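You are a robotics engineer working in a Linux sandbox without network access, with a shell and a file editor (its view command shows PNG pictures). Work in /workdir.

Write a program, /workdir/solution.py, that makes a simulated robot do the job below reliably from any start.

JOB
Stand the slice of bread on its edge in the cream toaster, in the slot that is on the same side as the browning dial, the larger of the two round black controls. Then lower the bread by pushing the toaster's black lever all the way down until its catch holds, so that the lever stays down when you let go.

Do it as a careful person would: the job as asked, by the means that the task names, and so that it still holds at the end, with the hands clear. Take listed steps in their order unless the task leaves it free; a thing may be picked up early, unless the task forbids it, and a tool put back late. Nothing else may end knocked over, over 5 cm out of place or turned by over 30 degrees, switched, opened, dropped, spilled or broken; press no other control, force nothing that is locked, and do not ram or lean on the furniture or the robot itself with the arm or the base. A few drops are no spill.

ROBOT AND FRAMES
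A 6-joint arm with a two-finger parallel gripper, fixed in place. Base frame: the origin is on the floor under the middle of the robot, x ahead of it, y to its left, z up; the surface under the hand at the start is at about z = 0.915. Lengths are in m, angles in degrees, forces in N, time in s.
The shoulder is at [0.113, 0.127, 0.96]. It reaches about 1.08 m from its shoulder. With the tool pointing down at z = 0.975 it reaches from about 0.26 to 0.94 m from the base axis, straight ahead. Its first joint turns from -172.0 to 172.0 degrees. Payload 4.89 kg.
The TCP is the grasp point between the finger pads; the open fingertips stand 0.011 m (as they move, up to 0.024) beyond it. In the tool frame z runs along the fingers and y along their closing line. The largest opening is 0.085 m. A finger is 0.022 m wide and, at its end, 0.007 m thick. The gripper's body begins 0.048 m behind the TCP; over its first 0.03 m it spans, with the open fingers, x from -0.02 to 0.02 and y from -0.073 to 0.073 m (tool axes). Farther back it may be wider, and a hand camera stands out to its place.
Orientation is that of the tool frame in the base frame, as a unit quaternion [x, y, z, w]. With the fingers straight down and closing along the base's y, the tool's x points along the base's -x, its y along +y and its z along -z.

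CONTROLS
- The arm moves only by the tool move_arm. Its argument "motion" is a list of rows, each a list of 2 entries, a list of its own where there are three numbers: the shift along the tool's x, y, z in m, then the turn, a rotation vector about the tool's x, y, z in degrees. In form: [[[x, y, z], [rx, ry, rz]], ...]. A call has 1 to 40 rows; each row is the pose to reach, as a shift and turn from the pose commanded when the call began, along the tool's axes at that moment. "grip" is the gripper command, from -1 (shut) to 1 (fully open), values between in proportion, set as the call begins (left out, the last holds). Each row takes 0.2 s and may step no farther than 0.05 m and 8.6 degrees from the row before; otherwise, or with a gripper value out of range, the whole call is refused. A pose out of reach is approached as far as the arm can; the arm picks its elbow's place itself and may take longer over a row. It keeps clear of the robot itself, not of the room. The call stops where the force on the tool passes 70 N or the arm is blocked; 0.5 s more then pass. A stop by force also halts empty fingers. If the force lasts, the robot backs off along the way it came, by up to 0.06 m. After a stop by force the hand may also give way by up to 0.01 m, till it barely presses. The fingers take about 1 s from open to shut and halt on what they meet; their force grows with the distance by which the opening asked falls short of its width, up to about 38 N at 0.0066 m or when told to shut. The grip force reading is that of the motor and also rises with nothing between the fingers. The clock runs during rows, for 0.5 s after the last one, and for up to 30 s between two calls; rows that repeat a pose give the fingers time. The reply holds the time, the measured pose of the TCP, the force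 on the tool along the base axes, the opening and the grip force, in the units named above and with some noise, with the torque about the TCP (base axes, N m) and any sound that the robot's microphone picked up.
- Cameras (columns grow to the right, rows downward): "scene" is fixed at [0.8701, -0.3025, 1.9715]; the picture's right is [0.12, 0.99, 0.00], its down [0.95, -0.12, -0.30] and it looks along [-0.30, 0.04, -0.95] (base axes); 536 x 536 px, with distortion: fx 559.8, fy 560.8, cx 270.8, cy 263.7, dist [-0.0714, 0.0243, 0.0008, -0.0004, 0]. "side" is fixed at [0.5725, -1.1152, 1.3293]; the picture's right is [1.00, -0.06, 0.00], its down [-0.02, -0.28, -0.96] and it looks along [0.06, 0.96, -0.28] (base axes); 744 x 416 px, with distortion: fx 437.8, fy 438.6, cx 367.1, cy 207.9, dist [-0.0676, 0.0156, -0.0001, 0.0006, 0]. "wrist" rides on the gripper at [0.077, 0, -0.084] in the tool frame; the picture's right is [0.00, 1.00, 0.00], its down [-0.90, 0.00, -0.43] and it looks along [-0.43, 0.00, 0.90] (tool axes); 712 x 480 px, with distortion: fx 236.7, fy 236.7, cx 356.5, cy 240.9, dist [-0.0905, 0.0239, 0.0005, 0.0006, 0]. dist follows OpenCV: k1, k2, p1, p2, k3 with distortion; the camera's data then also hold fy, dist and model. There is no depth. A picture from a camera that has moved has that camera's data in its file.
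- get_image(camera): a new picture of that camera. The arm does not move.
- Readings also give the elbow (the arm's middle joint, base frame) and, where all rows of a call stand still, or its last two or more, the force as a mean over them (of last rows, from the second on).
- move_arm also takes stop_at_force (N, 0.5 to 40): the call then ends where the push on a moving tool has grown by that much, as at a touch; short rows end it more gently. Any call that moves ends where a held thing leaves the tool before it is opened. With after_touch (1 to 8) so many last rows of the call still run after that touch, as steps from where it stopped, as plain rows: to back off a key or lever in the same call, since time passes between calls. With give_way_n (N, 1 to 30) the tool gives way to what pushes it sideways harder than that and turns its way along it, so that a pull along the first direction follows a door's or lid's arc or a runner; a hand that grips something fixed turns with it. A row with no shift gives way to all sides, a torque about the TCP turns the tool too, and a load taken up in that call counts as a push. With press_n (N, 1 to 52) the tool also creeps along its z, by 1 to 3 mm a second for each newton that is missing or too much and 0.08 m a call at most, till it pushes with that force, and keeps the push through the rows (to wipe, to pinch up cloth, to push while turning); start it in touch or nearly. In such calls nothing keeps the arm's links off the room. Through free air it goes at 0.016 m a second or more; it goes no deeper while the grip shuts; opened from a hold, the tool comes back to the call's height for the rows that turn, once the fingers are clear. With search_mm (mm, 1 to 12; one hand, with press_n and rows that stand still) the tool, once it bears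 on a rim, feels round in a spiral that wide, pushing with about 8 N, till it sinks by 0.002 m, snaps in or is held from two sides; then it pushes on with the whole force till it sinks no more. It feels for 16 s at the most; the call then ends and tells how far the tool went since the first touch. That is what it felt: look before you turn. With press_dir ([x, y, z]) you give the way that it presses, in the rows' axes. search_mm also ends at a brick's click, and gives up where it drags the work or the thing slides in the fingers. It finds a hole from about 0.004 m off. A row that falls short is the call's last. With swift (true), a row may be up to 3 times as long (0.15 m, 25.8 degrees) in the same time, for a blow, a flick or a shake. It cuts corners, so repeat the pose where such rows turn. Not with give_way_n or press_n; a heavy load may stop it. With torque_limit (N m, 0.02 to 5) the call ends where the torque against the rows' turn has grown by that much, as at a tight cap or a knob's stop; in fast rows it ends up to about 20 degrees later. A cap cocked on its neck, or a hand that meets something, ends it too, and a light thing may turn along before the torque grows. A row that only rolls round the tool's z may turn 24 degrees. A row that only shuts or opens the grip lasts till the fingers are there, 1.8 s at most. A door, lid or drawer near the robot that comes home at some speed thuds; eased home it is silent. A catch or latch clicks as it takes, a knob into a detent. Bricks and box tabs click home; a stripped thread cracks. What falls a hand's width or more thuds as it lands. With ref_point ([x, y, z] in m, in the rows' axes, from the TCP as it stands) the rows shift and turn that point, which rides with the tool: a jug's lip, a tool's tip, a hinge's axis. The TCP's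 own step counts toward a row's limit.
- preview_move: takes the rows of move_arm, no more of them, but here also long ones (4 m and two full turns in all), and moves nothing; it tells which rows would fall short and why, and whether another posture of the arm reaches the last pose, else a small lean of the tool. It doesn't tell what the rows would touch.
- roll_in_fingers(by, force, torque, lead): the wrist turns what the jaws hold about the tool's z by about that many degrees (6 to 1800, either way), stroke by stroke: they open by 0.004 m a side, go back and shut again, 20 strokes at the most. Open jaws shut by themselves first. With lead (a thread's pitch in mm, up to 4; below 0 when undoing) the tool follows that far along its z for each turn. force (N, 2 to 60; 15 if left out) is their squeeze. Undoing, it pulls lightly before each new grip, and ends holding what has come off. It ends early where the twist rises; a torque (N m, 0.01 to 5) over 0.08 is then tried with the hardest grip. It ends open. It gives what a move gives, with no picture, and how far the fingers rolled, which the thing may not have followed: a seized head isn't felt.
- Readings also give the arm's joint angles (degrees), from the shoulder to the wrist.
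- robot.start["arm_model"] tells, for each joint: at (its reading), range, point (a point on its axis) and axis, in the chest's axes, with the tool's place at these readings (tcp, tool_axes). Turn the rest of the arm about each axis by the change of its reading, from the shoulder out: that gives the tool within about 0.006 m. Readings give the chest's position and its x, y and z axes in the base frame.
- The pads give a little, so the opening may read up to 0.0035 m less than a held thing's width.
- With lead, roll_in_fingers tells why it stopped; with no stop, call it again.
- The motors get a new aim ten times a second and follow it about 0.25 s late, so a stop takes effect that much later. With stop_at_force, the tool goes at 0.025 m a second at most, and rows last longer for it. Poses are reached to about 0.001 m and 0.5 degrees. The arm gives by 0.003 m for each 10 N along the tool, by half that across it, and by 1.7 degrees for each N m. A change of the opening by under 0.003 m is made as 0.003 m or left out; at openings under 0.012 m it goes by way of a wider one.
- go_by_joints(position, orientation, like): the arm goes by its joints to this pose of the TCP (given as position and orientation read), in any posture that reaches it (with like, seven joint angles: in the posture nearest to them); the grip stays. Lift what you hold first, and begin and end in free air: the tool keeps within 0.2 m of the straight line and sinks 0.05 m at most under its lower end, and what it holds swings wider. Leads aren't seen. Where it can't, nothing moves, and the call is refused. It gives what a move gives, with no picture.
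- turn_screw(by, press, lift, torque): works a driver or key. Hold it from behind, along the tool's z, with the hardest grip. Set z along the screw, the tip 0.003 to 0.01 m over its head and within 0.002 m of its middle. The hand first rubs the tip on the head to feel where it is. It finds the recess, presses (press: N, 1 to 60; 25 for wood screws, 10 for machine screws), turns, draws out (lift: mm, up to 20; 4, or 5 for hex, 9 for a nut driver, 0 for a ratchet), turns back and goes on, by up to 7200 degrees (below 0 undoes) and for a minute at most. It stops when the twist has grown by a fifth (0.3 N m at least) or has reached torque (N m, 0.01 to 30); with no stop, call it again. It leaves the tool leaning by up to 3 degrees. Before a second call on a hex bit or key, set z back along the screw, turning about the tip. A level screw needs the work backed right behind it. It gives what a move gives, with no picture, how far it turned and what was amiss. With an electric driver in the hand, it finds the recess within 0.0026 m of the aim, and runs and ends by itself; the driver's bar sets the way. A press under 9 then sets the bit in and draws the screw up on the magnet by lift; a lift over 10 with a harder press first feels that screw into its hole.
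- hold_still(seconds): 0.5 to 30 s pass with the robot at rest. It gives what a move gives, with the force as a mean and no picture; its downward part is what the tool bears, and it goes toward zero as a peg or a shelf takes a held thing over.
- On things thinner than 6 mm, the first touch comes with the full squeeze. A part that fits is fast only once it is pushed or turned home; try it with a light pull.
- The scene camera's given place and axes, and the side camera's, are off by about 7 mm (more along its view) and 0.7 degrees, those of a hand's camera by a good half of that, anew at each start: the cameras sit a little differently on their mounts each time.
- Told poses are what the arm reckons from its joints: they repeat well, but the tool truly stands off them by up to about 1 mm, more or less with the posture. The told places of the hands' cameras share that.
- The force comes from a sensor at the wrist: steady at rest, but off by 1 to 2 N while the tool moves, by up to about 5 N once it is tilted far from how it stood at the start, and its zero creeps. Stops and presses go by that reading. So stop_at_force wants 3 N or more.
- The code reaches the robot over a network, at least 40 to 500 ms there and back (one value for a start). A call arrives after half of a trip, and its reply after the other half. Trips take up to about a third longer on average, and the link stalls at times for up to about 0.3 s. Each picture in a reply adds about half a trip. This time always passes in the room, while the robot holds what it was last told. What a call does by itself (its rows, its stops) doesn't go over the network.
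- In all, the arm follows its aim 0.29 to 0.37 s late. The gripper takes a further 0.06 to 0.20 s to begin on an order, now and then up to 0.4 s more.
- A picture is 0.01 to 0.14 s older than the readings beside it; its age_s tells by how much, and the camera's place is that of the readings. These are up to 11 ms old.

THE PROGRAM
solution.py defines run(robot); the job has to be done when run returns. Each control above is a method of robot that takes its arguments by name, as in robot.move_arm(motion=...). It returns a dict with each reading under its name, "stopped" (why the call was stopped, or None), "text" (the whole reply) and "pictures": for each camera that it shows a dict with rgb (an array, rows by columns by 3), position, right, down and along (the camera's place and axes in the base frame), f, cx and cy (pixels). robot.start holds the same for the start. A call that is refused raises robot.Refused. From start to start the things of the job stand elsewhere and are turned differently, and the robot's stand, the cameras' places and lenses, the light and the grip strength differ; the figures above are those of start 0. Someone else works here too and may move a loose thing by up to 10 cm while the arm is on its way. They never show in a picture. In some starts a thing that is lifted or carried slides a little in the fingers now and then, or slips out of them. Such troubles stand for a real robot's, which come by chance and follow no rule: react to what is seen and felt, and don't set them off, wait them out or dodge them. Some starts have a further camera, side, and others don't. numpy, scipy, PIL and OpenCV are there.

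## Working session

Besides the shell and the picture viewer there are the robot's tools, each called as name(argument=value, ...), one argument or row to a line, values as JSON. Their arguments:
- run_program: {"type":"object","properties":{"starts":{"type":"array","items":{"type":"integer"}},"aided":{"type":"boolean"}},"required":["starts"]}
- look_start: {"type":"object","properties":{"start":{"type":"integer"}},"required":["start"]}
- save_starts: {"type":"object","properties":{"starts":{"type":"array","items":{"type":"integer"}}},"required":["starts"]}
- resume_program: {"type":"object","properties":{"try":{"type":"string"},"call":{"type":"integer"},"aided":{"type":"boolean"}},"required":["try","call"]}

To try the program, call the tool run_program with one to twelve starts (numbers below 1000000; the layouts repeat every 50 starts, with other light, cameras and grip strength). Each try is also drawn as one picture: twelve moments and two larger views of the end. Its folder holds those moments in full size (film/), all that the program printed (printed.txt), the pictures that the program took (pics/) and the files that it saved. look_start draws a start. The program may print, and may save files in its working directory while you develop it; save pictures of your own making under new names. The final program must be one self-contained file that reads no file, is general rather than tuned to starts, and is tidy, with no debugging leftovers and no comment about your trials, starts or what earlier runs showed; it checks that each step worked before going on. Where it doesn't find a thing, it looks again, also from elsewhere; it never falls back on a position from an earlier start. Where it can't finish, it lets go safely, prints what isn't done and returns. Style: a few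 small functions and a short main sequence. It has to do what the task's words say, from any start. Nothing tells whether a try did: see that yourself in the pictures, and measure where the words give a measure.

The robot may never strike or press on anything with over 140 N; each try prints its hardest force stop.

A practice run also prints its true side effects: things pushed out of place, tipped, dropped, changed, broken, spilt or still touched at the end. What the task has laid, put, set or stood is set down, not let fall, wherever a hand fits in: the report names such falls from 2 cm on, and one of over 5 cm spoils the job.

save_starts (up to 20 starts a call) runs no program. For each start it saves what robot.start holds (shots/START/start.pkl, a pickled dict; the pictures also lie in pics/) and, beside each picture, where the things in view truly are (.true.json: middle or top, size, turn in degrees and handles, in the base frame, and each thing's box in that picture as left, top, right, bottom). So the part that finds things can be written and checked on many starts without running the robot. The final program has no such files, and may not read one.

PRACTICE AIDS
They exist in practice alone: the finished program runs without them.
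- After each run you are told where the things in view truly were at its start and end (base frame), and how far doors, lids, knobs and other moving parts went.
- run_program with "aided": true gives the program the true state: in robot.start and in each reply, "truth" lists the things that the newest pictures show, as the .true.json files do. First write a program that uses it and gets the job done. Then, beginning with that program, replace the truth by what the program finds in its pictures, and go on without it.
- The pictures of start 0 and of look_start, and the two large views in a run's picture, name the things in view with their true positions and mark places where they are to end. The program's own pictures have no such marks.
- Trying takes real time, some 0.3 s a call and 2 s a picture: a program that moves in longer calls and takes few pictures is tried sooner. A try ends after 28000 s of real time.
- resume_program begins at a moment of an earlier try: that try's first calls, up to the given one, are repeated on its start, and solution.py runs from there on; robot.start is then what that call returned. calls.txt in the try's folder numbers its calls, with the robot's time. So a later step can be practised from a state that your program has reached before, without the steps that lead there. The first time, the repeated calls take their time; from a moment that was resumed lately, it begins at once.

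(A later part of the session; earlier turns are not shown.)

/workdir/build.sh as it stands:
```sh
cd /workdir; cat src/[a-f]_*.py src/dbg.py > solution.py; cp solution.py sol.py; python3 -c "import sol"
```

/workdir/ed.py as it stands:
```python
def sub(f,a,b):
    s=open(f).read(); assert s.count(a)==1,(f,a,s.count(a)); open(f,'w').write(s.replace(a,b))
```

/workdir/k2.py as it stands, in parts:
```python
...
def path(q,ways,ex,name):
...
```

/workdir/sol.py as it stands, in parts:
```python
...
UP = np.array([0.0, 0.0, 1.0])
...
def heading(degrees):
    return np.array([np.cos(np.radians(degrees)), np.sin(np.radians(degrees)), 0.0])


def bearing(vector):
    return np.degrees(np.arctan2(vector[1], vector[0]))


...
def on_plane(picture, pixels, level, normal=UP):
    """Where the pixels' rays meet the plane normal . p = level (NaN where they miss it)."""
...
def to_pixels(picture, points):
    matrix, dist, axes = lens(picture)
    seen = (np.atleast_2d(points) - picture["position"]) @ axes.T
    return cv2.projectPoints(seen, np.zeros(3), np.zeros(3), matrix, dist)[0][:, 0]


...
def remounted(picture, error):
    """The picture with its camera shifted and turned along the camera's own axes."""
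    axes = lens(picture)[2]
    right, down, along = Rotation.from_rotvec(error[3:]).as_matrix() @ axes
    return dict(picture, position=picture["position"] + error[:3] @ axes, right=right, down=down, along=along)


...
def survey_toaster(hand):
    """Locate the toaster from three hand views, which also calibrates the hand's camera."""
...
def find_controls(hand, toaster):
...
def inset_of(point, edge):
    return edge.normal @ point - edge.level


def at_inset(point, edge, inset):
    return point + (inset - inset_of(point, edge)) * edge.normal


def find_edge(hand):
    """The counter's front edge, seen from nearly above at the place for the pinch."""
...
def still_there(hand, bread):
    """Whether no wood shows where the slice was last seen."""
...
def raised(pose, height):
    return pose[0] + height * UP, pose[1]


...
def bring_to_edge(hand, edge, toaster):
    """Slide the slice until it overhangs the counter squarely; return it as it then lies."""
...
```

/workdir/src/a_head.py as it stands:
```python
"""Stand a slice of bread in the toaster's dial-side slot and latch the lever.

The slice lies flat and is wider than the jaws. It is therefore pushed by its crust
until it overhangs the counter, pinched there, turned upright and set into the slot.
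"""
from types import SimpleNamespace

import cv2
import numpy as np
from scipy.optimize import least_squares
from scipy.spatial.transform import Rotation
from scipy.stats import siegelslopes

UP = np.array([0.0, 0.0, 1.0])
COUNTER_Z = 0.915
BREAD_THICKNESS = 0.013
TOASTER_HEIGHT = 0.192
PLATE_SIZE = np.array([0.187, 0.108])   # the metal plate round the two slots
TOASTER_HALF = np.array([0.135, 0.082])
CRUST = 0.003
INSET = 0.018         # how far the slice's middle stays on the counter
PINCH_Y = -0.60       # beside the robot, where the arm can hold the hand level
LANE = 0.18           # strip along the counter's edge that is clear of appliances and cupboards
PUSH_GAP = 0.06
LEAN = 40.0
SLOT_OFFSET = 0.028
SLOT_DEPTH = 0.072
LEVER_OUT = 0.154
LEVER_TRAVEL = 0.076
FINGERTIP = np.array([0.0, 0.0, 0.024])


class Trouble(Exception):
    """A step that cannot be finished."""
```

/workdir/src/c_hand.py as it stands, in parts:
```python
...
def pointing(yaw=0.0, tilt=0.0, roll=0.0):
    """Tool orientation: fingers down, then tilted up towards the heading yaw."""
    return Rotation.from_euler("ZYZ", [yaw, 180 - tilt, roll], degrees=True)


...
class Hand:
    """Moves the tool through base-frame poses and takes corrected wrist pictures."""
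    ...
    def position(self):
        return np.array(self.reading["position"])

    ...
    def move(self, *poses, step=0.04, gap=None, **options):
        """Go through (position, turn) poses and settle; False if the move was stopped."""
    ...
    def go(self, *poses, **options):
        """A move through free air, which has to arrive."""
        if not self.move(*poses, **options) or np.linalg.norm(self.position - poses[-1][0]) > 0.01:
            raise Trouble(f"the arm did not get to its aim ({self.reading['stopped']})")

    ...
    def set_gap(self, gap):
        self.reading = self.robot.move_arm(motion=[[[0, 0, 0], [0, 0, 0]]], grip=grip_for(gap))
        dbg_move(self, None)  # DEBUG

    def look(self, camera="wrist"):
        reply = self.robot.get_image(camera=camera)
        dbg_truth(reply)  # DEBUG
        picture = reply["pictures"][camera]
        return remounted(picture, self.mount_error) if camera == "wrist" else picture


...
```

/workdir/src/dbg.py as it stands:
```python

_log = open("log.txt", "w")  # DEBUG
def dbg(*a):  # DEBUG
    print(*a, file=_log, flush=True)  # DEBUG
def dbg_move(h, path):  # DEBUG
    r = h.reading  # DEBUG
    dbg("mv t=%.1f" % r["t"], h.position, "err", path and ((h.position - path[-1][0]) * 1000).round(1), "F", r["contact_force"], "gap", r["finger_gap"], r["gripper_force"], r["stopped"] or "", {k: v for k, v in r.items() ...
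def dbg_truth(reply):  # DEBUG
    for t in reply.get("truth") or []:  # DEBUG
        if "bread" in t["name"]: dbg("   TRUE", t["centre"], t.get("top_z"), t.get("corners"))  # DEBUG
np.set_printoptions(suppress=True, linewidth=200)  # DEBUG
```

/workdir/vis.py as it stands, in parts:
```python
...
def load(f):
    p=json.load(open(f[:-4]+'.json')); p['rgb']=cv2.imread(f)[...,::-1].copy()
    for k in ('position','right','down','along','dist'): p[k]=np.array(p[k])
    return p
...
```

View /tmp/m.png

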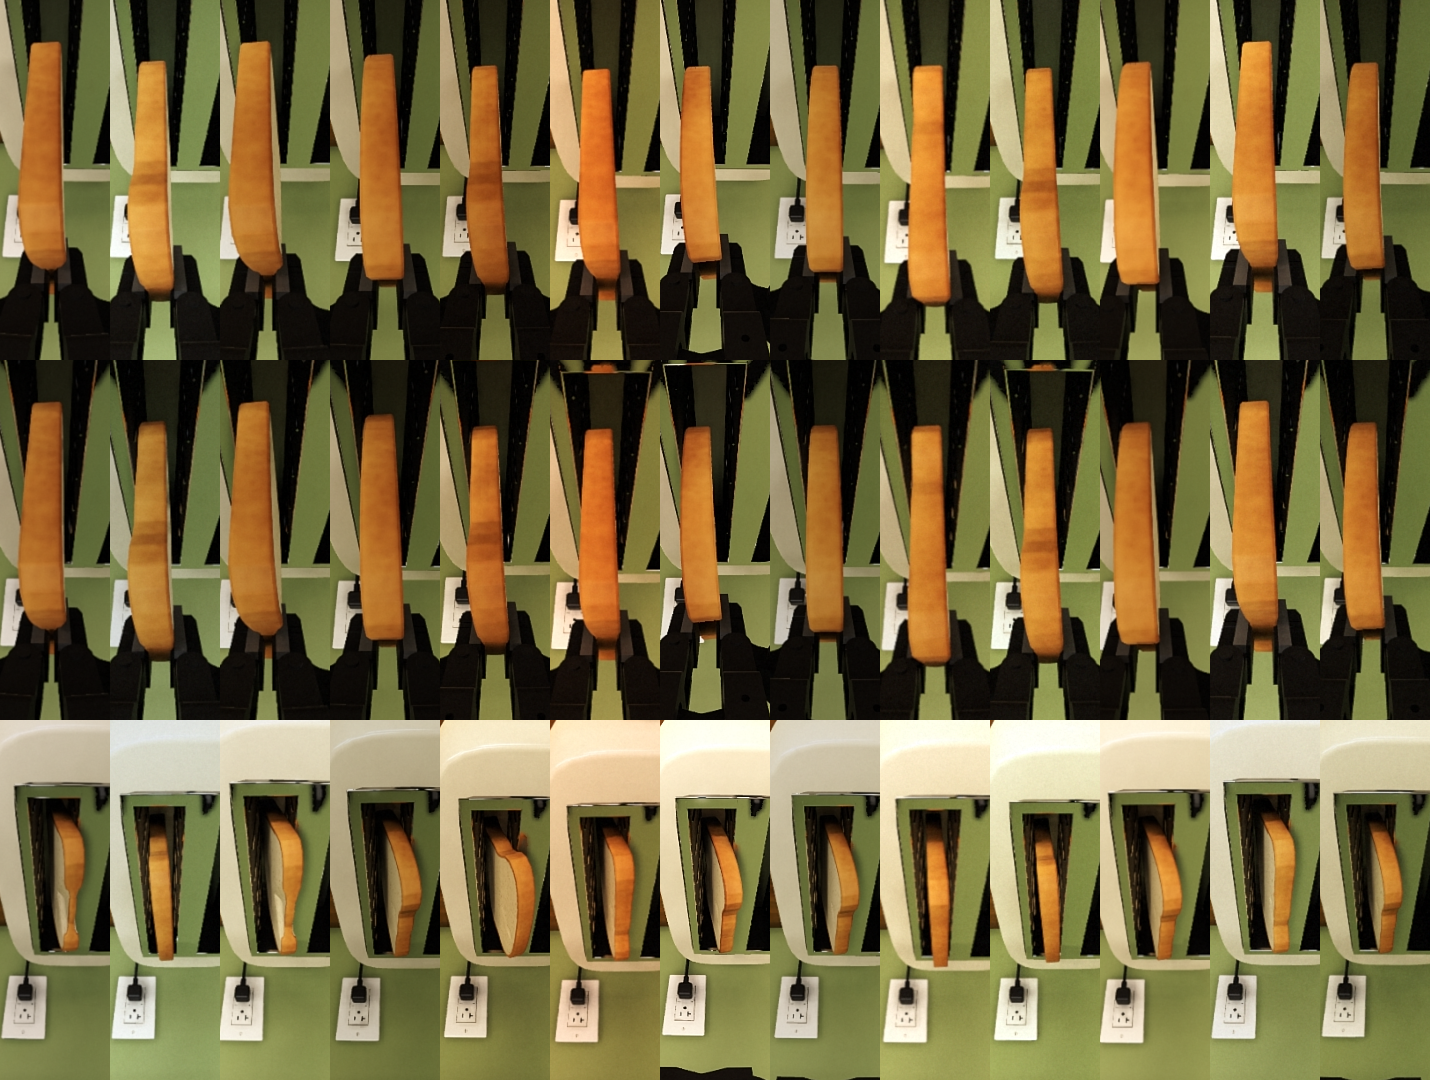

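```bash
cd /workdir && cat >> src/b_see.py <<'E'

def see_crust(picture, near):
    """The pixels of an upright slice's crust that shows about a point, or None."""
    red, green, blue = cv2.split(cv2.GaussianBlur(picture["rgb"], (0, 0), 1.0))
    mask = np.uint8((blue < 0.45 * red) & (green < 0.8 * red) & (red > 60))
    _, labels = cv2.connectedComponents(cv2.morphologyEx(mask, cv2.MORPH_OPEN, np.ones((3, 3))))
    column, row = np.int32(to_pixels(picture, near)[0])
    counts = np.bincount(labels[row - 30:row + 30, column - 30:column + 30].ravel(), minlength=2)[1:]
    return np.argwhere(labels == counts.argmax() + 1)[:, ::-1] if counts.max() > 200 else None

E
sh build.sh; cat > /tmp/t.py <<'E'
import sys,glob; sys.path.insert(0,'/workdir')
from sol import *
from vis import load
ims=[[],[],[],[]]
for d in sorted(glob.glob('runs/019_*')+glob.glob('runs/020_*')):
    fit=np.array([l for l in open(d+'/log.txt') if l.startswith('FIT')][0].split('[')[1].split(']')[0].split(),float)
    slot=fit[:3]-[0,0.028,0]
    fs=sorted(glob.glob(d+'/pics/*wrist.png')); out=[]
    for j,(k,h) in enumerate(((-7,0.025),(-5,-0.02),(-4,-0.072),(-3,None))):
        p=remounted(load(fs[k]),fit[6:])
        c=see_crust(p,slot+((h+0.07) if h else 0.035)*UP)
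        im=p['rgb'][...,::-1].copy(); im[c[:,1],c[:,0],0]=255; H,w=im.shape[:2]
        ims[j].append(cv2.resize(im[int(H*.05):int(H*.8),w//2-55:w//2+55],(110,240)))
        if h:
            tip=c[c[:,1]<c[:,1].min()+15].mean(axis=0)
            P=on_plane(p,tip,slot[0]-0.052,heading(0))[0]-slot-h*UP
            out.append(f"{P[1]*1000:.1f} {P[2]*1000:.0f} {tip.round(0)} {c[:,1].max()} |")
        else:
            P=on_plane(p,c,slot[2]+0.035)-slot
            out.append(f"len {np.ptp(P[:,0]):.3f} wid {np.ptp(P[:,1]):.3f} mid {P.mean(0)[:2].round(3)}")
    print(d[9:],*out)
cv2.imwrite('/tmp/m.png',np.vstack([np.hstack(r) for r in ims]))
E
python3 /tmp/t.py
```

```text
start16 -1.6 11 [347.  72.] 293 | -2.5 10 [348.  73.] 293 | -3.6 44 [343. 123.] 293 | len 0.118 wid 0.019 mid [-0.047  0.011]
start2 -3.6 18 [343.  91.] 317 | -4.3 18 [343.  93.] 316 | -3.8 54 [340. 147.] 317 | len 0.123 wid 0.018 mid [-0.036  0.001]
start7 -4.0 7 [337.  72.] 299 | -6.1 6 [335.  72.] 299 | -4.6 47 [334. 130.] 299 | len 0.122 wid 0.021 mid [-0.048  0.012]
start0 -4.9 14 [350.  85.] 304 | -4.3 16 [350.  86.] 304 | -4.1 47 [348. 134.] 311 | len 0.118 wid 0.022 mid [-0.042  0.011]
start1 -4.2 17 [346.  96.] 308 | -4.9 19 [346.  97.] 309 | -4.7 58 [346. 158.] 309 | len 0.123 wid 0.031 mid [-0.039  0.017]
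start10 -3.9 17 [348.  99.] 305 | -2.9 16 [350.  99.] 305 | -2.8 50 [347. 151.] 304 | len 0.122 wid 0.023 mid [-0.043  0.01 ]
start11 -3.7 23 [339.  97.] 286 | -4.3 23 [339.  97.] 286 | -3.7 47 [339. 131.] 288 | len 0.120 wid 0.021 mid [-0.039  0.011]
start3 -1.4 21 [356.  95.] 296 | -2.3 22 [355.  97.] 295 | -1.8 49 [355. 137.] 297 | len 0.118 wid 0.021 mid [-0.038  0.011]
start4 -2.4 18 [349.  95.] 329 | -2.5 21 [348.  96.] 329 | -3.7 46 [345. 135.] 329 | len 0.128 wid 0.017 mid [-0.035  0.002]
start5 -4.4 20 [350.  98.] 320 | -3.8 18 [351.  99.] 320 | -3.1 56 [351. 155.] 320 | len 0.122 wid 0.019 mid [-0.036  0.002]
start6 -3.5 16 [338.  92.] 309 | -3.8 18 [337.  94.] 309 | -4.7 44 [332. 135.] 315 | len 0.122 wid 0.022 mid [-0.041  0.012]
start8 -2.1 4 [348.  71.] 293 | -3.0 5 [345.  71.] 292 | -3.8 42 [342. 122.] 293 | len 0.122 wid 0.021 mid [-0.044  0.012]
start9 -1.3 17 [346.  93.] 293 | -2.2 19 [344.  93.] 294 | -2.9 47 [340. 137.] 296 | len 0.119 wid 0.021 mid [-0.04   0.011]
```

View /tmp/m.png

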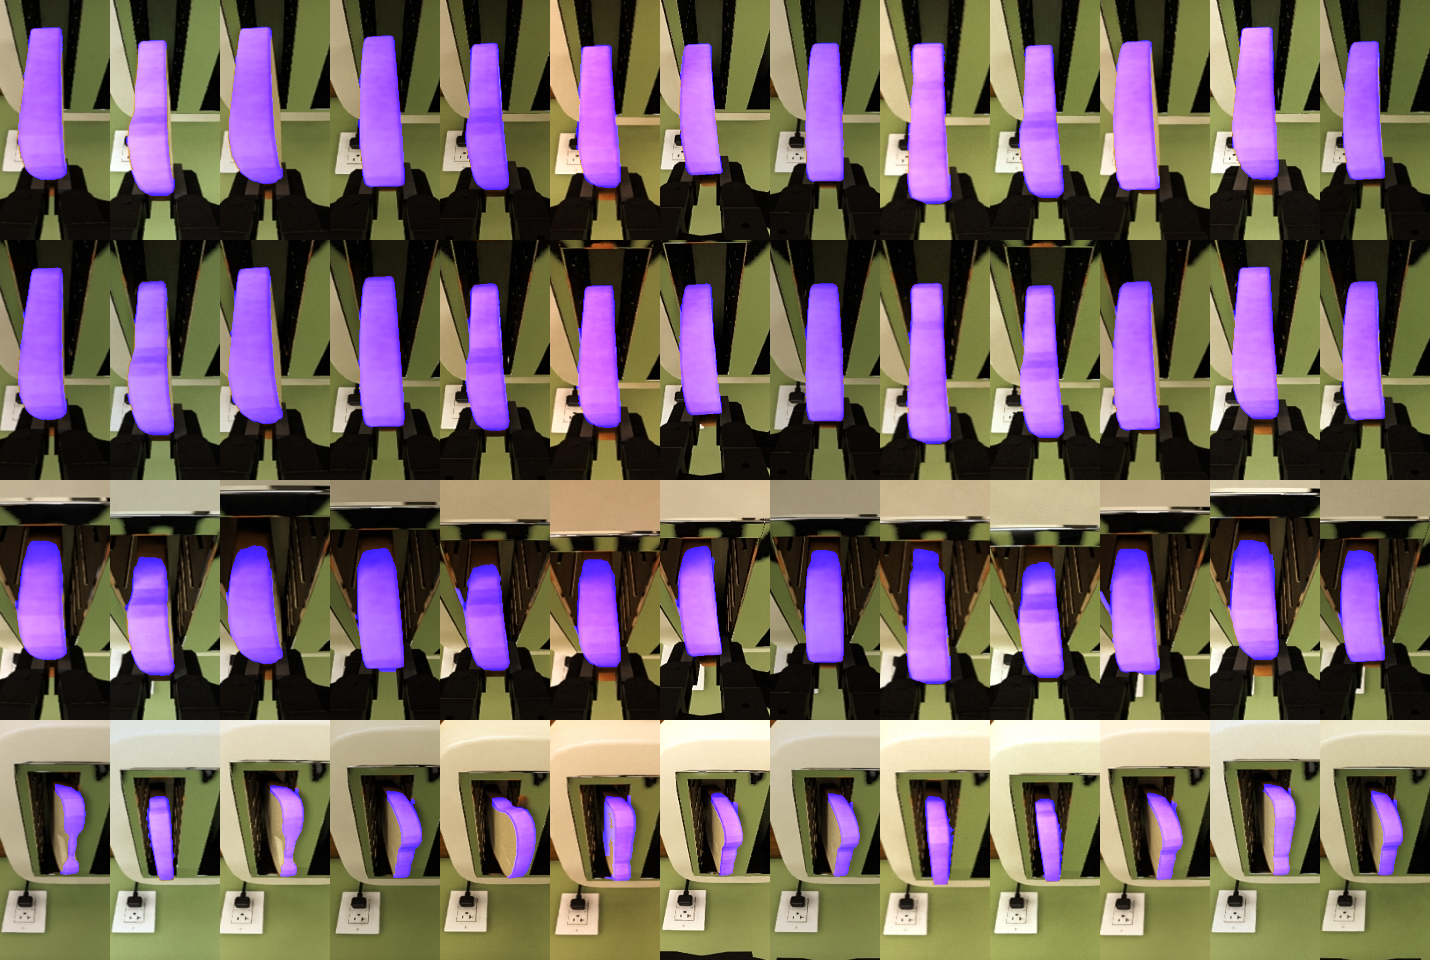

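```bash
cd /workdir && cat > src/f_job.py <<'E'

# ---------------------------------------------------------------- into the toaster

def plan_grasp(bread, edge):
    """The way to the overhang, the pose that pinches it, and the middle of the slice's far edge."""
    middle = bread.centre - BREAD_THICKNESS / 2 * UP
    foot = at_inset(middle, edge, inset_of(bread.points.T, edge).max() + CRUST)
    turn = pointing(bearing(edge.normal) - LEAN, 90, 90)
    place = at_inset(middle, edge, -0.015) - 0.008 * np.cross(UP, edge.normal) - turn.apply(FINGERTIP)
    outside = (place - 0.045 * edge.normal, turn)
    return [(place + 0.13 * UP, pointing(-90, 35)), raised(outside, 0.05), outside], (place, turn), foot


def plan_route(grasp, foot, edge, toaster):
    """The way from the pinch to above the slot, and the pose with the slice's foot at the slot's mouth.

    The slice is limp, so its foot rests on the counter while it is slid inward and stood up.
    """
    route = []
    for angle in range(0, 91, 5):
        swing = Rotation.from_rotvec(np.radians(angle) * np.cross(UP, edge.normal))
        shift = np.interp(angle, [15, 35], [0, 0.06]) * edge.normal + np.interp(angle, [70, 90], [0, HOVER]) * UP
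        route.append((foot + shift + swing.apply(grasp[0] - foot), swing * grasp[1]))
    turn = pointing(toaster.yaw, LEAN)
    mouth = (toaster.slot + (turn * grasp[1].inv()).apply(grasp[0] - foot), turn)
    before = (mouth[0] - 0.26 * toaster.back + HOVER * UP, turn)
    return route + [raised(before, -TOASTER_HEIGHT), before, raised(mouth, HOVER)], mouth


def pinch(hand):
    """Close a little farther each time until the fingers just hold, so as not to dent the crumb."""
    for gap in np.arange(0.009, 0.004, -0.0005):
        hand.set_gap(0.0145)
        hand.set_gap(gap)
        if hand.squeeze() > 0.8:
            return True
    return False


def holds_bread(hand):
    """Whether the slice is in the fingers. A slack grip is tightened before it counts as empty."""
    if hand.squeeze() > 0.35:
        return True
    hand.set_gap(max(hand.reading["finger_gap"] - 0.0035, 0.003))
    return hand.squeeze() > 0.35


def carry(hand, route):
    """Follow the route on from its nearest pose; False if the slice is lost or the way is barred."""
    for _ in range(3):
        nearest = np.argmin([np.linalg.norm(position - hand.position) for position, _ in route])
        arrived = hand.move(*route[nearest:], step=0.03)
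        if not holds_bread(hand):
            return False
        if arrived:
            return True
    return False


def lower_corner(hand):
    """A wrist picture and the pixel of the held slice's near lower corner (NaN if it doesn't show)."""
    picture = hand.look()
    crust = see_crust(picture, hand.position - 0.04 * UP)
    if crust is None:
        return picture, np.full(2, np.nan)
    return picture, crust[crust[:, 1] < crust[:, 1].min() + 15].mean(axis=0)


def insert(hand, mouth, toaster):
    """Line the slice up with the slot and lower it onto the carriage; False if it won't go in."""
    near, far = (toaster.slot + reach * toaster.back for reach in (-0.05, 0.05))
    for far_shift in (0, -0.004, 0.004):
        picture, corner = lower_corner(hand)
        off = toaster.left @ (on_plane(picture, corner, toaster.back @ near, toaster.back)[0] - near)
        if not abs(off) < 0.025:
            return False
        swing = Rotation.from_rotvec((off + far_shift) / 0.1 * UP)
        aim = (far + far_shift * toaster.left + swing.apply(mouth[0] - far), swing * mouth[1])
        entered = hand.move(raised(aim, HOVER - 0.005), raised(aim, -0.015), step=0.005, stop_at_force=4)
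        if entered and dbg_val("off %.4f moved" % off, np.linalg.norm(lower_corner(hand)[1] - corner)) < 8:  # DEBUG
        #FINAL if entered and np.linalg.norm(lower_corner(hand)[1] - corner) < 8:
            hand.move(raised(aim, -SLOT_DEPTH), step=0.005, stop_at_force=4)
            if hand.position[2] < aim[0][2] - SLOT_DEPTH + 0.015:
                return True
        hand.move(raised(aim, HOVER), raised(mouth, HOVER), step=0.01)
        if not holds_bread(hand):
            return False
    return False


def let_go(hand):
    hand.set_gap(0.035)
    hand.shift(hand.turn.apply([0, 0, -0.04]))
    hand.shift(0.05 * UP)


def try_loading(hand, toaster, edge):
    """Take the slice to the slot. If it won't go in, lay it back where it was pinched."""
    bread = bring_to_edge(hand, edge, toaster)
    approach, grasp, foot = plan_grasp(bread, edge)
    route, mouth = plan_route(grasp, foot, edge, toaster)
    hand.go(*approach[:-1], gap=0.05)
    if still_there(hand, bread):
        hand.go(approach[-1])
        if hand.move(grasp, step=0.005, stop_at_force=4) and pinch(hand):
            inserted = carry(hand, route) and insert(hand, mouth, toaster)
            if inserted or not (holds_bread(hand) and carry(hand, route[::-1])):
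                let_go(hand)
                return
        hand.set_gap(0.05)
    hand.go(*approach[::-1])


def stands_in_slot(hand, toaster):
    """Whether, seen from above, a slice's crust runs along the slot."""
    turn = pointing(toaster.yaw, 27)
    over, before = ((toaster.slot - short * toaster.back + 0.12 * UP, turn) for short in (0.04, 0.26))
    on_the_way = [before] if hand.position[2] < toaster.top[2] + 0.08 else []
    hand.go(*on_the_way, over, gap=0.085)
    picture, ridge = hand.look(), toaster.slot + 0.035 * UP
    crust = see_crust(picture, ridge)
    hand.go(before)
    if crust is None:
        return False
    along, aside = np.array([toaster.back, toaster.left]) @ (on_plane(picture, crust, ridge[2]) - ridge).T
    dbg("RIDGE", np.ptp(along), np.ptp(aside), aside.mean())  # DEBUG
    return np.ptp(along) > 0.08 and np.ptp(aside) < 0.06 and abs(aside.mean()) < SLOT_OFFSET


def load_toaster(hand, toaster, edge):
    for _ in range(6):
        try_loading(hand, toaster, edge)
        if stands_in_slot(hand, toaster):
            return
    raise Trouble("the bread does not get into the slot")


def latch_lever(hand, toaster):
    """Push the lever down to its stop and see that it stays there."""
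    top = find_controls(hand, toaster).handle
    turn = pointing(toaster.yaw, 20)
    start = (top - turn.apply(FINGERTIP), turn)
    for force in (8, 14, 20):
        hand.go((start[0] - 0.04 * toaster.back + 0.025 * UP, turn), raised(start, 0.025), gap=0)
        hand.move(raised(start, -LEVER_TRAVEL - 0.01), step=0.004, stop_at_force=force)
        hand.shift(0.012 * UP)
        hand.shift(-0.04 * toaster.back)
        if find_controls(hand, toaster).handle[2] < top[2] - 0.9 * LEVER_TRAVEL:
            return
    raise Trouble("the lever does not stay down")


def run(robot):
    hand = Hand(robot)
    undone = "the bread is not in its slot and the lever is not down"
    try:
        toaster = survey_toaster(hand)
        toaster.slot = toaster.top + find_controls(hand, toaster).dial_side * SLOT_OFFSET * toaster.left
        load_toaster(hand, toaster, find_edge(hand))
        undone = "the lever is not latched"
        latch_lever(hand, toaster)
        print("Done: the bread stands in the dial-side slot and the lever is latched.")
    except (Trouble, robot.Refused) as trouble:
        print(f"Not done: {undone} ({trouble}).")
        with suppress(robot.Refused):
            let_go(hand)
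E
python3 - <<'E'
from ed import sub
sub('src/a_head.py','from types import','from contextlib import suppress\nfrom types import')
sub('src/a_head.py','LEAN = 40.0\n','LEAN = 40.0\nHOVER = 0.03\n')
sub('src/c_hand.py','''    def look(self''','''    def squeeze(self):
        """The grip force, as the mean of two readings."""
        return dbg_val("squeeze", (self.reading["gripper_force"] + self.robot.hold_still(seconds=0.5)["gripper_force"]) / 2)  # DEBUG
        #FINAL return (self.reading["gripper_force"] + self.robot.hold_still(seconds=0.5)["gripper_force"]) / 2

    def look(self''')
open('src/dbg.py','a').write('''def dbg_val(name, v):  # DEBUG
    dbg(name, round(float(v), 3)); return v  # DEBUG
''')
E
sh build.sh; python3 - <<'E'
import pickle,json,numpy as np
from scipy.spatial.transform import Rotation as R
np.set_printoptions(suppress=True,precision=3)
for n in range(30):
    s=pickle.load(open(f'/workdir/shots/{n}/start.pkl','rb'))
    th={t['name']:t for t in json.load(open(f'/workdir/shots/{n}/pics/000_scene.true.json'))['things']}
    b=np.array(th['slice of bread']['centre']); 
    sl=th.get('right toaster slot',{}).get('top')
    print(n,np.array(s['position']),R.from_quat(s['orientation']).apply([1,0,0]).round(1),'d %.2f'%np.hypot(b[0]-.113,b[1]-.127),(b-sl)[:2] if sl else '')
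E
```

```text
0 [0.389 0.009 1.285] [-1.  0.  0.] d 0.85 [-0.153 -0.231]
1 [ 0.196 -0.432  1.299] [-1.  0.  0.] d 0.80 [-0.192 -0.197]
2 [ 0.168 -0.453  1.262] [-1.  0.  0.] d 0.71 [-0.298 -0.134]
3 [ 0.391 -0.269  1.274] [-1.  0.  0.] d 0.85 [-0.183 -0.269]
4 [ 0.322 -0.217  1.319] [-1.  0.  0.] d 0.86 [-0.12  -0.261]
5 [0.445 0.165 1.266] [-1.  0. -0.] d 0.72 [-0.281 -0.122]
6 [0.44  0.002 1.302] [-1.  0.  0.] d 0.76 [-0.218 -0.167]
7 [ 0.355 -0.158  1.307] [-1. -0. -0.] d 0.71 [-0.307 -0.123]
8 [ 0.216 -0.323  1.27 ] [-1.  0.  0.] d 0.82 [-0.285 -0.245]
9 [ 0.335 -0.196  1.294] [-1.  0.  0.] d 0.85 [-0.232 -0.203]
10 [ 0.455 -0.132  1.259] [-1. -0.  0.] d 0.68 [-0.268 -0.108]
11 [0.388 0.01  1.337] [-1.  0.  0.] d 0.80 [-0.237 -0.204]
12 [0.388 0.001 1.329] [-1.  0.  0.] d 0.70 [-0.255 -0.12 ]
13 [ 0.379 -0.246  1.283] [-1.  0.  0.] d 0.73 [-0.209 -0.172]
14 [ 0.322 -0.342  1.31 ] [-1.  0.  0.] d 0.82 [-0.169 -0.21 ]
15 [0.376 0.096 1.303] [-1. -0.  0.] d 0.89 [-0.265 -0.239]
16 [ 0.443 -0.169  1.266] [-1.  0.  0.] d 1.00 [-0.11 -0.25]
17 [ 0.158 -0.447  1.238] [-1.  0.  0.] d 0.90 [-0.116 -0.26 ]
18 [ 0.186 -0.416  1.238] [-1. -0. -0.] d 0.82 [-0.209 -0.144]
19 [ 0.39  -0.271  1.273] [-1. -0.  0.] d 0.82 [-0.215 -0.244]
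20 [ 0.225 -0.317  1.304] [-1.  0. -0.] d 0.84 [-0.219 -0.267]
21 [ 0.234 -0.309  1.344] [-1.  0.  0.] d 0.82 [-0.303 -0.269]
22 [ 0.384 -0.057  1.363] [-1. -0. -0.] d 0.90 
23 [0.375 0.101 1.311] [-1.  0.  0.] d 0.93 [-0.107 -0.25 ]
24 [ 0.382 -0.07   1.327] [-1. -0. -0.] d 0.80 [-0.172 -0.236]
25 [ 0.194 -0.418  1.278] [-1.  0.  0.] d 0.91 [-0.141 -0.263]
26 [ 0.206 -0.329  1.295] [-1.  0.  0.] d 0.83 [-0.192 -0.241]
27 [ 0.171 -0.435  1.238] [-1.  0.  0.] d 0.72 [-0.319 -0.198]
28 [ 0.179 -0.48   1.263] [-1.  0.  0.] d 0.76 [-0.318 -0.124]
29 [ 0.372 -0.111  1.337] [-1.  0.  0.] d 0.86 [-0.235 -0.267]
```

run_program(
  starts=[11,12,13,14,15,17,20,23],
  aided=true,
)

```text
start 11: the program ran to its end; ended at 135 s after 62 calls; force stops 0; side effects: none; picture: runs/021_start11/film.png
truly, at the start (base frame, m): slice of bread middle [0.68, -0.442, 0.922]; right toaster slot top [0.917, -0.238, 1.035], turned 0.0 degrees; toaster lever middle [0.886, -0.21, 1.041], slid to -0.0 (shut 0.0, open 0.076)
truly, at the end (base frame, m): slice of bread middle [0.918, -0.233, 1.009]; right toaster slot top [0.917, -0.238, 0.96], turned 0.0 degrees; toaster lever middle [0.886, -0.21, 0.966], slid to 0.0754 (shut 0.0, open 0.076); toaster browning dial middle [0.776, -0.24, 0.953], turned to 100.0 degrees (shut 0.0, open 250.0); toaster cancel button middle [0.78, -0.18, 0.953], slid to -0.0 (shut 0.0, open 0.002); kitchen scale tare button middle [0.776, -0.073, 0.934], slid to -0.0 (shut 0.0, open 0.002); toaster middle [0.917, -0.21, 1.01], turned -90.0 degrees; kitchen scale middle [0.86, -0.015, 0.924], turned -88.0 degrees; left top drawer middle [0.753, 0.029, 0.79], slid to 0.0 (shut 0.0, open 0.48); kettle switch middle [0.813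, 0.177, 0.953], turned to 0.0 degrees (shut 0.0, open 14.0)
truly, parts that move: toaster lever slides from 0 (shut) to 76 (open) mm: -0 at the start, -0 to 75.7 on the way, 75.4 at the end; toaster cancel button slides from 0 (shut) to 2 (open) mm: -0 at the start, -0 to -0 on the way, -0 at the end; toaster browning dial turns from 0 (shut) to 250 (open) degrees: 100 at the start, 100 to 100 on the way, 100 at the end; kitchen scale tare button slides from 0 (shut) to 2 (open) mm: -0 at the start, -0 to -0 on the way, -0 at the end; dial turns from 0 (shut) to 355 (open) degrees: 0 at the start, 0 to 0 on the way, 0 at the end; kettle lid turns from 0 (shut) to 82 (open) degrees: -0 at the start, -0 to -0 on the way, -0 at the end; kettle switch turns from 0 (shut) to 14 (open) degrees: 0 at the start, 0 to 0 on the way, 0 at the end; left top drawer slides from 0 (shut) to 480 (open) mm: 0 at the start, 0 to 0 on the way, 0 at the end
Done: the bread stands in the dial-side slot and the lever is latched.

start 12: the program ran to its end; ended at 104 s after 62 calls; force stops 0; side effects: none; picture: runs/021_start12/film.png
truly, at the start (base frame, m): slice of bread middle [0.562, -0.408, 0.922]; right toaster slot top [0.817, -0.288, 1.035], turned 0.0 degrees; toaster lever middle [0.786, -0.26, 1.041], slid to -0.0 (shut 0.0, open 0.076)
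truly, at the end (base frame, m): slice of bread middle [0.818, -0.283, 1.015]; toaster lever middle [0.786, -0.26, 0.966], slid to 0.0754 (shut 0.0, open 0.076); toaster browning dial middle [0.677, -0.29, 0.953], turned to 100.0 degrees (shut 0.0, open 250.0); toaster cancel button middle [0.68, -0.23, 0.953], slid to -0.0 (shut 0.0, open 0.002); kitchen scale tare button middle [0.676, -0.123, 0.934], slid to -0.0 (shut 0.0, open 0.002); toaster middle [0.817, -0.26, 1.01], turned -90.0 degrees; kitchen scale middle [0.76, -0.065, 0.924], turned -88.0 degrees; left top drawer middle [0.653, -0.021, 0.79], slid to 0.0 (shut 0.0, open 0.48); kettle switch middle [0.713, 0.128, 0.953], turned to 0.0 degrees (shut 0.0, open 14.0)
truly, parts that move: toaster lever slides from 0 (shut) to 76 (open) mm: -0 at the start, -0 to 75.7 on the way, 75.4 at the end; toaster cancel button slides from 0 (shut) to 2 (open) mm: -0 at the start, -0 to -0 on the way, -0 at the end; toaster browning dial turns from 0 (shut) to 250 (open) degrees: 100 at the start, 100 to 100 on the way, 100 at the end; kitchen scale tare button slides from 0 (shut) to 2 (open) mm: -0 at the start, -0 to -0 on the way, -0 at the end; dial turns from 0 (shut) to 355 (open) degrees: 0 at the start, 0 to 0 on the way, 0 at the end; kettle lid turns from 0 (shut) to 82 (open) degrees: -0 at the start, -0 to -0 on the way, -0 at the end; left top drawer slides from 0 (shut) to 480 (open) mm: 0 at the start, 0 to 0 on the way, 0 at the end; kettle switch turns from 0 (shut) to 14 (open) degrees: 0 at the start, 0 to 0 on the way, 0 at the end
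Done: the bread stands in the dial-side slot and the lever is latched.

start 13: the program ran to its end; ended at 109 s after 66 calls; force stops 0; side effects: none; picture: runs/021_start13/film.png
truly, at the start (base frame, m): slice of bread middle [0.608, -0.41, 0.922]; right toaster slot top [0.817, -0.238, 1.035], turned 0.0 degrees; toaster lever middle [0.786, -0.21, 1.041], slid to -0.0 (shut 0.0, open 0.076); toaster browning dial middle [0.676, -0.24, 0.953], turned to 100.0 degrees (shut 0.0, open 250.0)
truly, at the end (base frame, m): slice of bread middle [0.816, -0.234, 1.014]; toaster lever middle [0.786, -0.21, 0.966], slid to 0.0754 (shut 0.0, open 0.076); toaster browning dial middle [0.676, -0.24, 0.953], turned to 100.0 degrees (shut 0.0, open 250.0); toaster cancel button middle [0.68, -0.18, 0.953], slid to -0.0 (shut 0.0, open 0.002); kitchen scale tare button middle [0.676, -0.073, 0.934], slid to -0.0 (shut 0.0, open 0.002); toaster middle [0.817, -0.21, 1.01], turned -90.0 degrees; kitchen scale middle [0.76, -0.015, 0.924], turned -88.0 degrees; kettle switch middle [0.713, 0.177, 0.953], turned to 0.0 degrees (shut 0.0, open 14.0)
truly, parts that move: toaster lever slides from 0 (shut) to 76 (open) mm: -0 at the start, -0 to 75.7 on the way, 75.4 at the end; toaster browning dial turns from 0 (shut) to 250 (open) degrees: 100 at the start, 100 to 100 on the way, 100 at the end; toaster cancel button slides from 0 (shut) to 2 (open) mm: -0 at the start, -0 to -0 on the way, -0 at the end; kitchen scale tare button slides from 0 (shut) to 2 (open) mm: -0 at the start, -0 to -0 on the way, -0 at the end; dial turns from 0 (shut) to 355 (open) degrees: 0 at the start, 0 to 0 on the way, 0 at the end; kettle switch turns from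 0 (shut) to 14 (open) degrees: 0 at the start, 0 to 0 on the way, 0 at the end; cracker box flap turns from 0 (shut) to 190 (open) degrees: -0 at the start, -0 to -0 on the way, -0 at the end; dishwasher heat dry button slides from 0 (shut) to 2 (open) mm: -0 at the start, -0 to -0 on the way, -0 at the end
Done: the bread stands in the dial-side slot and the lever is latched.

start 14: the program ran to its end; ended at 113 s after 62 calls; force stops 0; side effects: none; picture: runs/021_start14/film.png
truly, at the start (base frame, m): slice of bread middle [0.648, -0.498, 0.922]; right toaster slot top [0.817, -0.288, 1.035], turned 0.0 degrees; toaster lever middle [0.786, -0.26, 1.041], slid to -0.0 (shut 0.0, open 0.076)
truly, at the end (base frame, m): slice of bread middle [0.814, -0.284, 1.014]; toaster lever middle [0.786, -0.26, 0.966], slid to 0.0754 (shut 0.0, open 0.076); toaster browning dial middle [0.676, -0.29, 0.953], turned to 100.0 degrees (shut 0.0, open 250.0); toaster cancel button middle [0.68, -0.23, 0.953], slid to -0.0 (shut 0.0, open 0.002); kitchen scale tare button middle [0.676, -0.123, 0.934], slid to -0.0 (shut 0.0, open 0.002); toaster middle [0.817, -0.26, 1.01], turned -90.0 degrees; kitchen scale middle [0.76, -0.065, 0.924], turned -88.0 degrees; left top drawer middle [0.653, -0.021, 0.79], slid to 0.0 (shut 0.0, open 0.48); kettle switch middle [0.713, 0.127, 0.953], turned to 0.0 degrees (shut 0.0, open 14.0)
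truly, parts that move: toaster lever slides from 0 (shut) to 76 (open) mm: -0 at the start, -0 to 75.7 on the way, 75.4 at the end; toaster browning dial turns from 0 (shut) to 250 (open) degrees: 100 at the start, 100 to 100 on the way, 100 at the end; kitchen scale tare button slides from 0 (shut) to 2 (open) mm: -0 at the start, -0 to -0 on the way, -0 at the end; dial turns from 0 (shut) to 355 (open) degrees: 0 at the start, 0 to 0 on the way, 0 at the end; kettle lid turns from 0 (shut) to 82 (open) degrees: -0 at the start, -0 to -0 on the way, -0 at the end; toaster cancel button slides from 0 (shut) to 2 (open) mm: -0 at the start, -0 to -0 on the way, -0 at the end; left top drawer slides from 0 (shut) to 480 (open) mm: 0 at the start, 0 to 0 on the way, 0 at the end; kettle switch turns from 0 (shut) to 14 (open) degrees: 0 at the start, 0 to 0 on the way, 0 at the end
Done: the bread stands in the dial-side slot and the lever is latched.

start 15: the program ran to its end; ended at 121 s after 62 calls; force stops 0; side effects: none; picture: runs/021_start15/film.png
truly, at the start (base frame, m): slice of bread middle [0.652, -0.577, 0.922]; right toaster slot top [0.917, -0.338, 1.035], turned 0.0 degrees; toaster lever middle [0.886, -0.31, 1.041], slid to -0.0 (shut 0.0, open 0.076)
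truly, at the end (base frame, m): slice of bread middle [0.916, -0.338, 1.015]; toaster lever middle [0.886, -0.31, 0.966], slid to 0.0754 (shut 0.0, open 0.076); toaster browning dial middle [0.777, -0.34, 0.953], turned to 100.0 degrees (shut 0.0, open 250.0); toaster cancel button middle [0.78, -0.28, 0.953], slid to -0.0 (shut 0.0, open 0.002); kitchen scale tare button middle [0.776, -0.173, 0.934], slid to -0.0 (shut 0.0, open 0.002); toaster middle [0.917, -0.31, 1.01], turned -90.0 degrees; kitchen scale middle [0.86, -0.115, 0.924], turned -88.0 degrees; kettle switch middle [0.813, 0.078, 0.953], turned to 0.0 degrees (shut 0.0, open 14.0)
truly, parts that move: toaster lever slides from 0 (shut) to 76 (open) mm: -0 at the start, -0 to 75.7 on the way, 75.4 at the end; toaster browning dial turns from 0 (shut) to 250 (open) degrees: 100 at the start, 100 to 100 on the way, 100 at the end; kitchen scale tare button slides from 0 (shut) to 2 (open) mm: -0 at the start, -0 to -0 on the way, -0 at the end; dial turns from 0 (shut) to 355 (open) degrees: 0 at the start, 0 to 0 on the way, 0 at the end; kettle lid turns from 0 (shut) to 82 (open) degrees: -0 at the start, -0 to -0 on the way, -0 at the end; toaster cancel button slides from 0 (shut) to 2 (open) mm: -0 at the start, -0 to -0 on the way, -0 at the end; kettle switch turns from 0 (shut) to 14 (open) degrees: 0 at the start, 0 to 0 on the way, 0 at the end; dishwasher heat dry button slides from 0 (shut) to 2 (open) mm: -0 at the start, -0 to -0 on the way, -0 at the end
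Done: the bread stands in the dial-side slot and the lever is latched.

start 17: the program ran to its end; ended at 114 s after 62 calls; force stops 0; side effects: none; picture: runs/021_start17/film.png
truly, at the start (base frame, m): slice of bread middle [0.701, -0.548, 0.922]; right toaster slot top [0.817, -0.288, 1.035], turned 0.0 degrees; toaster lever middle [0.786, -0.26, 1.041], slid to -0.0 (shut 0.0, open 0.076)
truly, at the end (base frame, m): slice of bread middle [0.813, -0.282, 1.009]; right toaster slot top [0.817, -0.288, 0.96], turned 0.0 degrees; toaster lever middle [0.786, -0.26, 0.966], slid to 0.0754 (shut 0.0, open 0.076); toaster browning dial middle [0.677, -0.29, 0.953], turned to 100.0 degrees (shut 0.0, open 250.0); toaster cancel button middle [0.68, -0.23, 0.953], slid to -0.0 (shut 0.0, open 0.002); kitchen scale tare button middle [0.676, -0.123, 0.934], slid to -0.0 (shut 0.0, open 0.002); toaster middle [0.817, -0.26, 1.01], turned -90.0 degrees; kitchen scale middle [0.76, -0.065, 0.924], turned -88.0 degrees; left top drawer middle [0.653, -0.021, 0.79], slid to 0.0 (shut 0.0, open 0.48); kettle switch middle [0.713, 0.128, 0.953], turned to 0.0 degrees (shut 0.0, open 14.0)
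truly, parts that move: toaster lever slides from 0 (shut) to 76 (open) mm: -0 at the start, -0 to 75.7 on the way, 75.4 at the end; toaster browning dial turns from 0 (shut) to 250 (open) degrees: 100 at the start, 100 to 100 on the way, 100 at the end; toaster cancel button slides from 0 (shut) to 2 (open) mm: -0 at the start, -0 to -0 on the way, -0 at the end; kitchen scale tare button slides from 0 (shut) to 2 (open) mm: -0 at the start, -0 to -0 on the way, -0 at the end; dial turns from 0 (shut) to 355 (open) degrees: 0 at the start, 0 to 0 on the way, 0 at the end; left top drawer slides from 0 (shut) to 480 (open) mm: 0 at the start, 0 to 0 on the way, 0 at the end; kettle switch turns from 0 (shut) to 14 (open) degrees: 0 at the start, 0 to 0 on the way, 0 at the end; dishwasher door turns from 0 (shut) to 89 (open) degrees: -0 at the start, -0 to -0 on the way, -0 at the end
Done: the bread stands in the dial-side slot and the lever is latched.

start 20: the program ran to its end; ended at 111 s after 62 calls; force stops 0; side effects: none; picture: runs/021_start20/film.png
truly, at the start (base frame, m): slice of bread middle [0.598, -0.555, 0.922]; right toaster slot top [0.817, -0.288, 1.035], turned 0.0 degrees; toaster lever middle [0.786, -0.26, 1.041], slid to -0.0 (shut 0.0, open 0.076)
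truly, at the end (base frame, m): slice of bread middle [0.817, -0.282, 1.009]; right toaster slot top [0.817, -0.288, 0.96], turned 0.0 degrees; toaster lever middle [0.786, -0.26, 0.966], slid to 0.0754 (shut 0.0, open 0.076); toaster browning dial middle [0.676, -0.29, 0.953], turned to 100.0 degrees (shut 0.0, open 250.0); toaster cancel button middle [0.68, -0.23, 0.953], slid to -0.0 (shut 0.0, open 0.002); kitchen scale tare button middle [0.676, -0.123, 0.934], slid to -0.0 (shut 0.0, open 0.002); toaster middle [0.817, -0.26, 1.01], turned -90.0 degrees; kitchen scale middle [0.76, -0.065, 0.924], turned -88.0 degrees; kettle switch middle [0.713, 0.127, 0.953], turned to 0.0 degrees (shut 0.0, open 14.0)
truly, parts that move: toaster lever slides from 0 (shut) to 76 (open) mm: -0 at the start, -0 to 75.7 on the way, 75.4 at the end; toaster browning dial turns from 0 (shut) to 250 (open) degrees: 100 at the start, 100 to 100 on the way, 100 at the end; kitchen scale tare button slides from 0 (shut) to 2 (open) mm: -0 at the start, -0 to -0 on the way, -0 at the end; dial turns from 0 (shut) to 355 (open) degrees: 0 at the start, 0 to 0 on the way, 0 at the end; toaster cancel button slides from 0 (shut) to 2 (open) mm: -0 at the start, -0 to -0 on the way, -0 at the end; kettle switch turns from 0 (shut) to 14 (open) degrees: 0 at the start, 0 to 0 on the way, 0 at the end; dishwasher heat dry button slides from 0 (shut) to 2 (open) mm: -0 at the start, -0 to -0 on the way, -0 at the end; dishwasher normal button slides from 0 (shut) to 2 (open) mm: -0 at the start, -0 to -0 on the way, -0 at the end
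Done: the bread stands in the dial-side slot and the lever is latched.

start 23: the program ran to its end; ended at 113 s after 63 calls; force stops 0; side effects: none; picture: runs/021_start23/film.png
truly, at the start (base frame, m): slice of bread middle [0.71, -0.588, 0.922]; right toaster slot top [0.817, -0.338, 1.035], turned 0.0 degrees; toaster lever middle [0.786, -0.31, 1.041], slid to -0.0 (shut 0.0, open 0.076)
truly, at the end (base frame, m): slice of bread middle [0.813, -0.332, 1.009]; toaster lever middle [0.786, -0.31, 0.966], slid to 0.0754 (shut 0.0, open 0.076); toaster browning dial middle [0.676, -0.34, 0.953], turned to 100.0 degrees (shut 0.0, open 250.0); toaster cancel button middle [0.68, -0.28, 0.953], slid to -0.0 (shut 0.0, open 0.002); kitchen scale tare button middle [0.676, -0.173, 0.934], slid to -0.0 (shut 0.0, open 0.002); toaster middle [0.817, -0.31, 1.01], turned -90.0 degrees; kitchen scale middle [0.76, -0.115, 0.924], turned -88.0 degrees; left top drawer middle [0.653, -0.071, 0.79], slid to 0.0 (shut 0.0, open 0.48); kettle switch middle [0.713, 0.077, 0.953], turned to 0.0 degrees (shut 0.0, open 14.0)
truly, parts that move: toaster lever slides from 0 (shut) to 76 (open) mm: -0 at the start, -0 to 75.7 on the way, 75.4 at the end; toaster browning dial turns from 0 (shut) to 250 (open) degrees: 100 at the start, 100 to 100 on the way, 100 at the end; toaster cancel button slides from 0 (shut) to 2 (open) mm: -0 at the start, -0 to -0 on the way, -0 at the end; kitchen scale tare button slides from 0 (shut) to 2 (open) mm: -0 at the start, -0 to -0 on the way, -0 at the end; dial turns from 0 (shut) to 355 (open) degrees: 0 at the start, 0 to 0 on the way, 0 at the end; left top drawer slides from 0 (shut) to 480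 (open) mm: 0 at the start, 0 to 0 on the way, 0 at the end; kettle switch turns from 0 (shut) to 14 (open) degrees: 0 at the start, 0 to 0 on the way, 0 at the end; dishwasher door turns from 0 (shut) to 89 (open) degrees: -0 at the start, -0 to -0 on the way, -0 at the end
Done: the bread stands in the dial-side slot and the lever is latched.
```

```bash
cd /workdir && cat > summ.py <<'E'
import sys,re,glob,numpy as np
np.set_printoptions(suppress=True,linewidth=200)
for d in sorted(glob.glob(f'runs/{sys.argv[1]}_start*'),key=lambda s:int(s.split('start')[1])):
    L=open(d+'/log.txt').read().splitlines(); pos=None; out=[]; 
    for l in L:
        m=re.match(r'mv t=(\S+) \[(.*?)\].* gap (\S+) (\S+)(.*)',l)
        if m:
            pos=np.array(m[2].split(),float); gap=float(m[3])
            if 'stopped' in m[5] and gap>0: out.append('STOP@'+m[1])
        elif 'TRUE' in l and pos is not None and 0.001<gap<0.012 and pos[0]>0.78:
            c=np.array(eval(l[l.index('['):l.index(']')+1])); k=np.array(eval(l[l.index('[['):])); k=k[np.argsort(k[:,0])]
            y=round((pos[1]+0.288)/0.05)*0.05-0.288
            out+=['%s n/f %.1f %.1f'%(((c-pos)*1000).round(0)[::2] if pos[2]>1.22 else '',(k[:2,1].mean()-y)*1000,(k[2:,1].mean()-y)*1000)]
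        elif l.startswith(('squeeze','off')): out.append(l.replace('squeeze','sq'))
        elif l.startswith('FIT'): out.append('fit'+l.split(']')[1])
        elif l.startswith('RIDGE'): out.append(np.array(l.split()[1:],float).round(3))
        elif l.startswith('THERE') and int(l.split()[1])>0.005*int(l.split()[2]): out.append(l)
    print(d[9:],*out)
E
python3 summ.py 021; grep -h THERE runs/021_*/log.txt | awk '{printf "%s/%s ",$2,$3}'
```

```text
start11 fit 6.1 sq 1.0 sq 0.95 [  8. -54.] n/f -3.0 0.5  n/f -2.0 -0.5 off -0.0028 moved 0.295 [0.118 0.02  0.011]
start12 fit 3.4 sq 2.25 sq 1.25 [  8. -56.] n/f -3.5 1.5  n/f 0.0 1.5 off -0.0037 moved 0.429 [0.13  0.017 0.004]
start13 fit 3.9 sq 2.35 sq 1.5 [  8. -57.] n/f -4.0 0.5  n/f 1.5 0.0 off -0.0046 moved 1.709 [0.123 0.016 0.004]
start14 fit 4.1 sq 1.85 sq 1.8 [  6. -56.] n/f -3.5 1.5  n/f -0.5 0.5 off -0.0037 moved 0.89 [0.124 0.027 0.015]
start15 fit 3.4 sq 2.55 sq 2.2 [  8. -55.] n/f -3.5 1.0  n/f -0.5 0.5 off -0.0029 moved 0.806 [0.129 0.016 0.001]
start17 fit 3.1 sq 1.5 sq 0.7 [  8. -55.] n/f -4.5 -1.0  n/f 2.0 0.0 off -0.0046 moved 0.738 [0.122 0.021 0.012]
start20 fit 1.6 sq 1.15 sq 1.1 [  8. -54.] n/f -3.0 1.0  n/f 1.0 1.0 off -0.0026 moved 0.975 [0.12  0.021 0.01 ]
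start23 fit 5.3 sq 1.45 sq 1.25 [  7. -55.] n/f -2.0 1.0  n/f 0.0 1.0 off -0.0022 moved 0.862 [0.121 0.016 0.003]
0/36708 0/45369 0/36372 0/48563 0/4757 7/8779 8/9001 0/40482 0/50131 0/5181 0/43962 0/55798 0/40216 0/50700 0/5433 0/42275 0/53259 0/42274 0/53727 0/5009 0/43722 0/55476 0/43555 0/54960 25/5383 0/37503 0/52272 0/37963 0/50782 0/4805 0/43878 0/59954 0/43669 0/60031 0/5219 0/54074 0/72146 0/39536 0/53015 0/4655 
```

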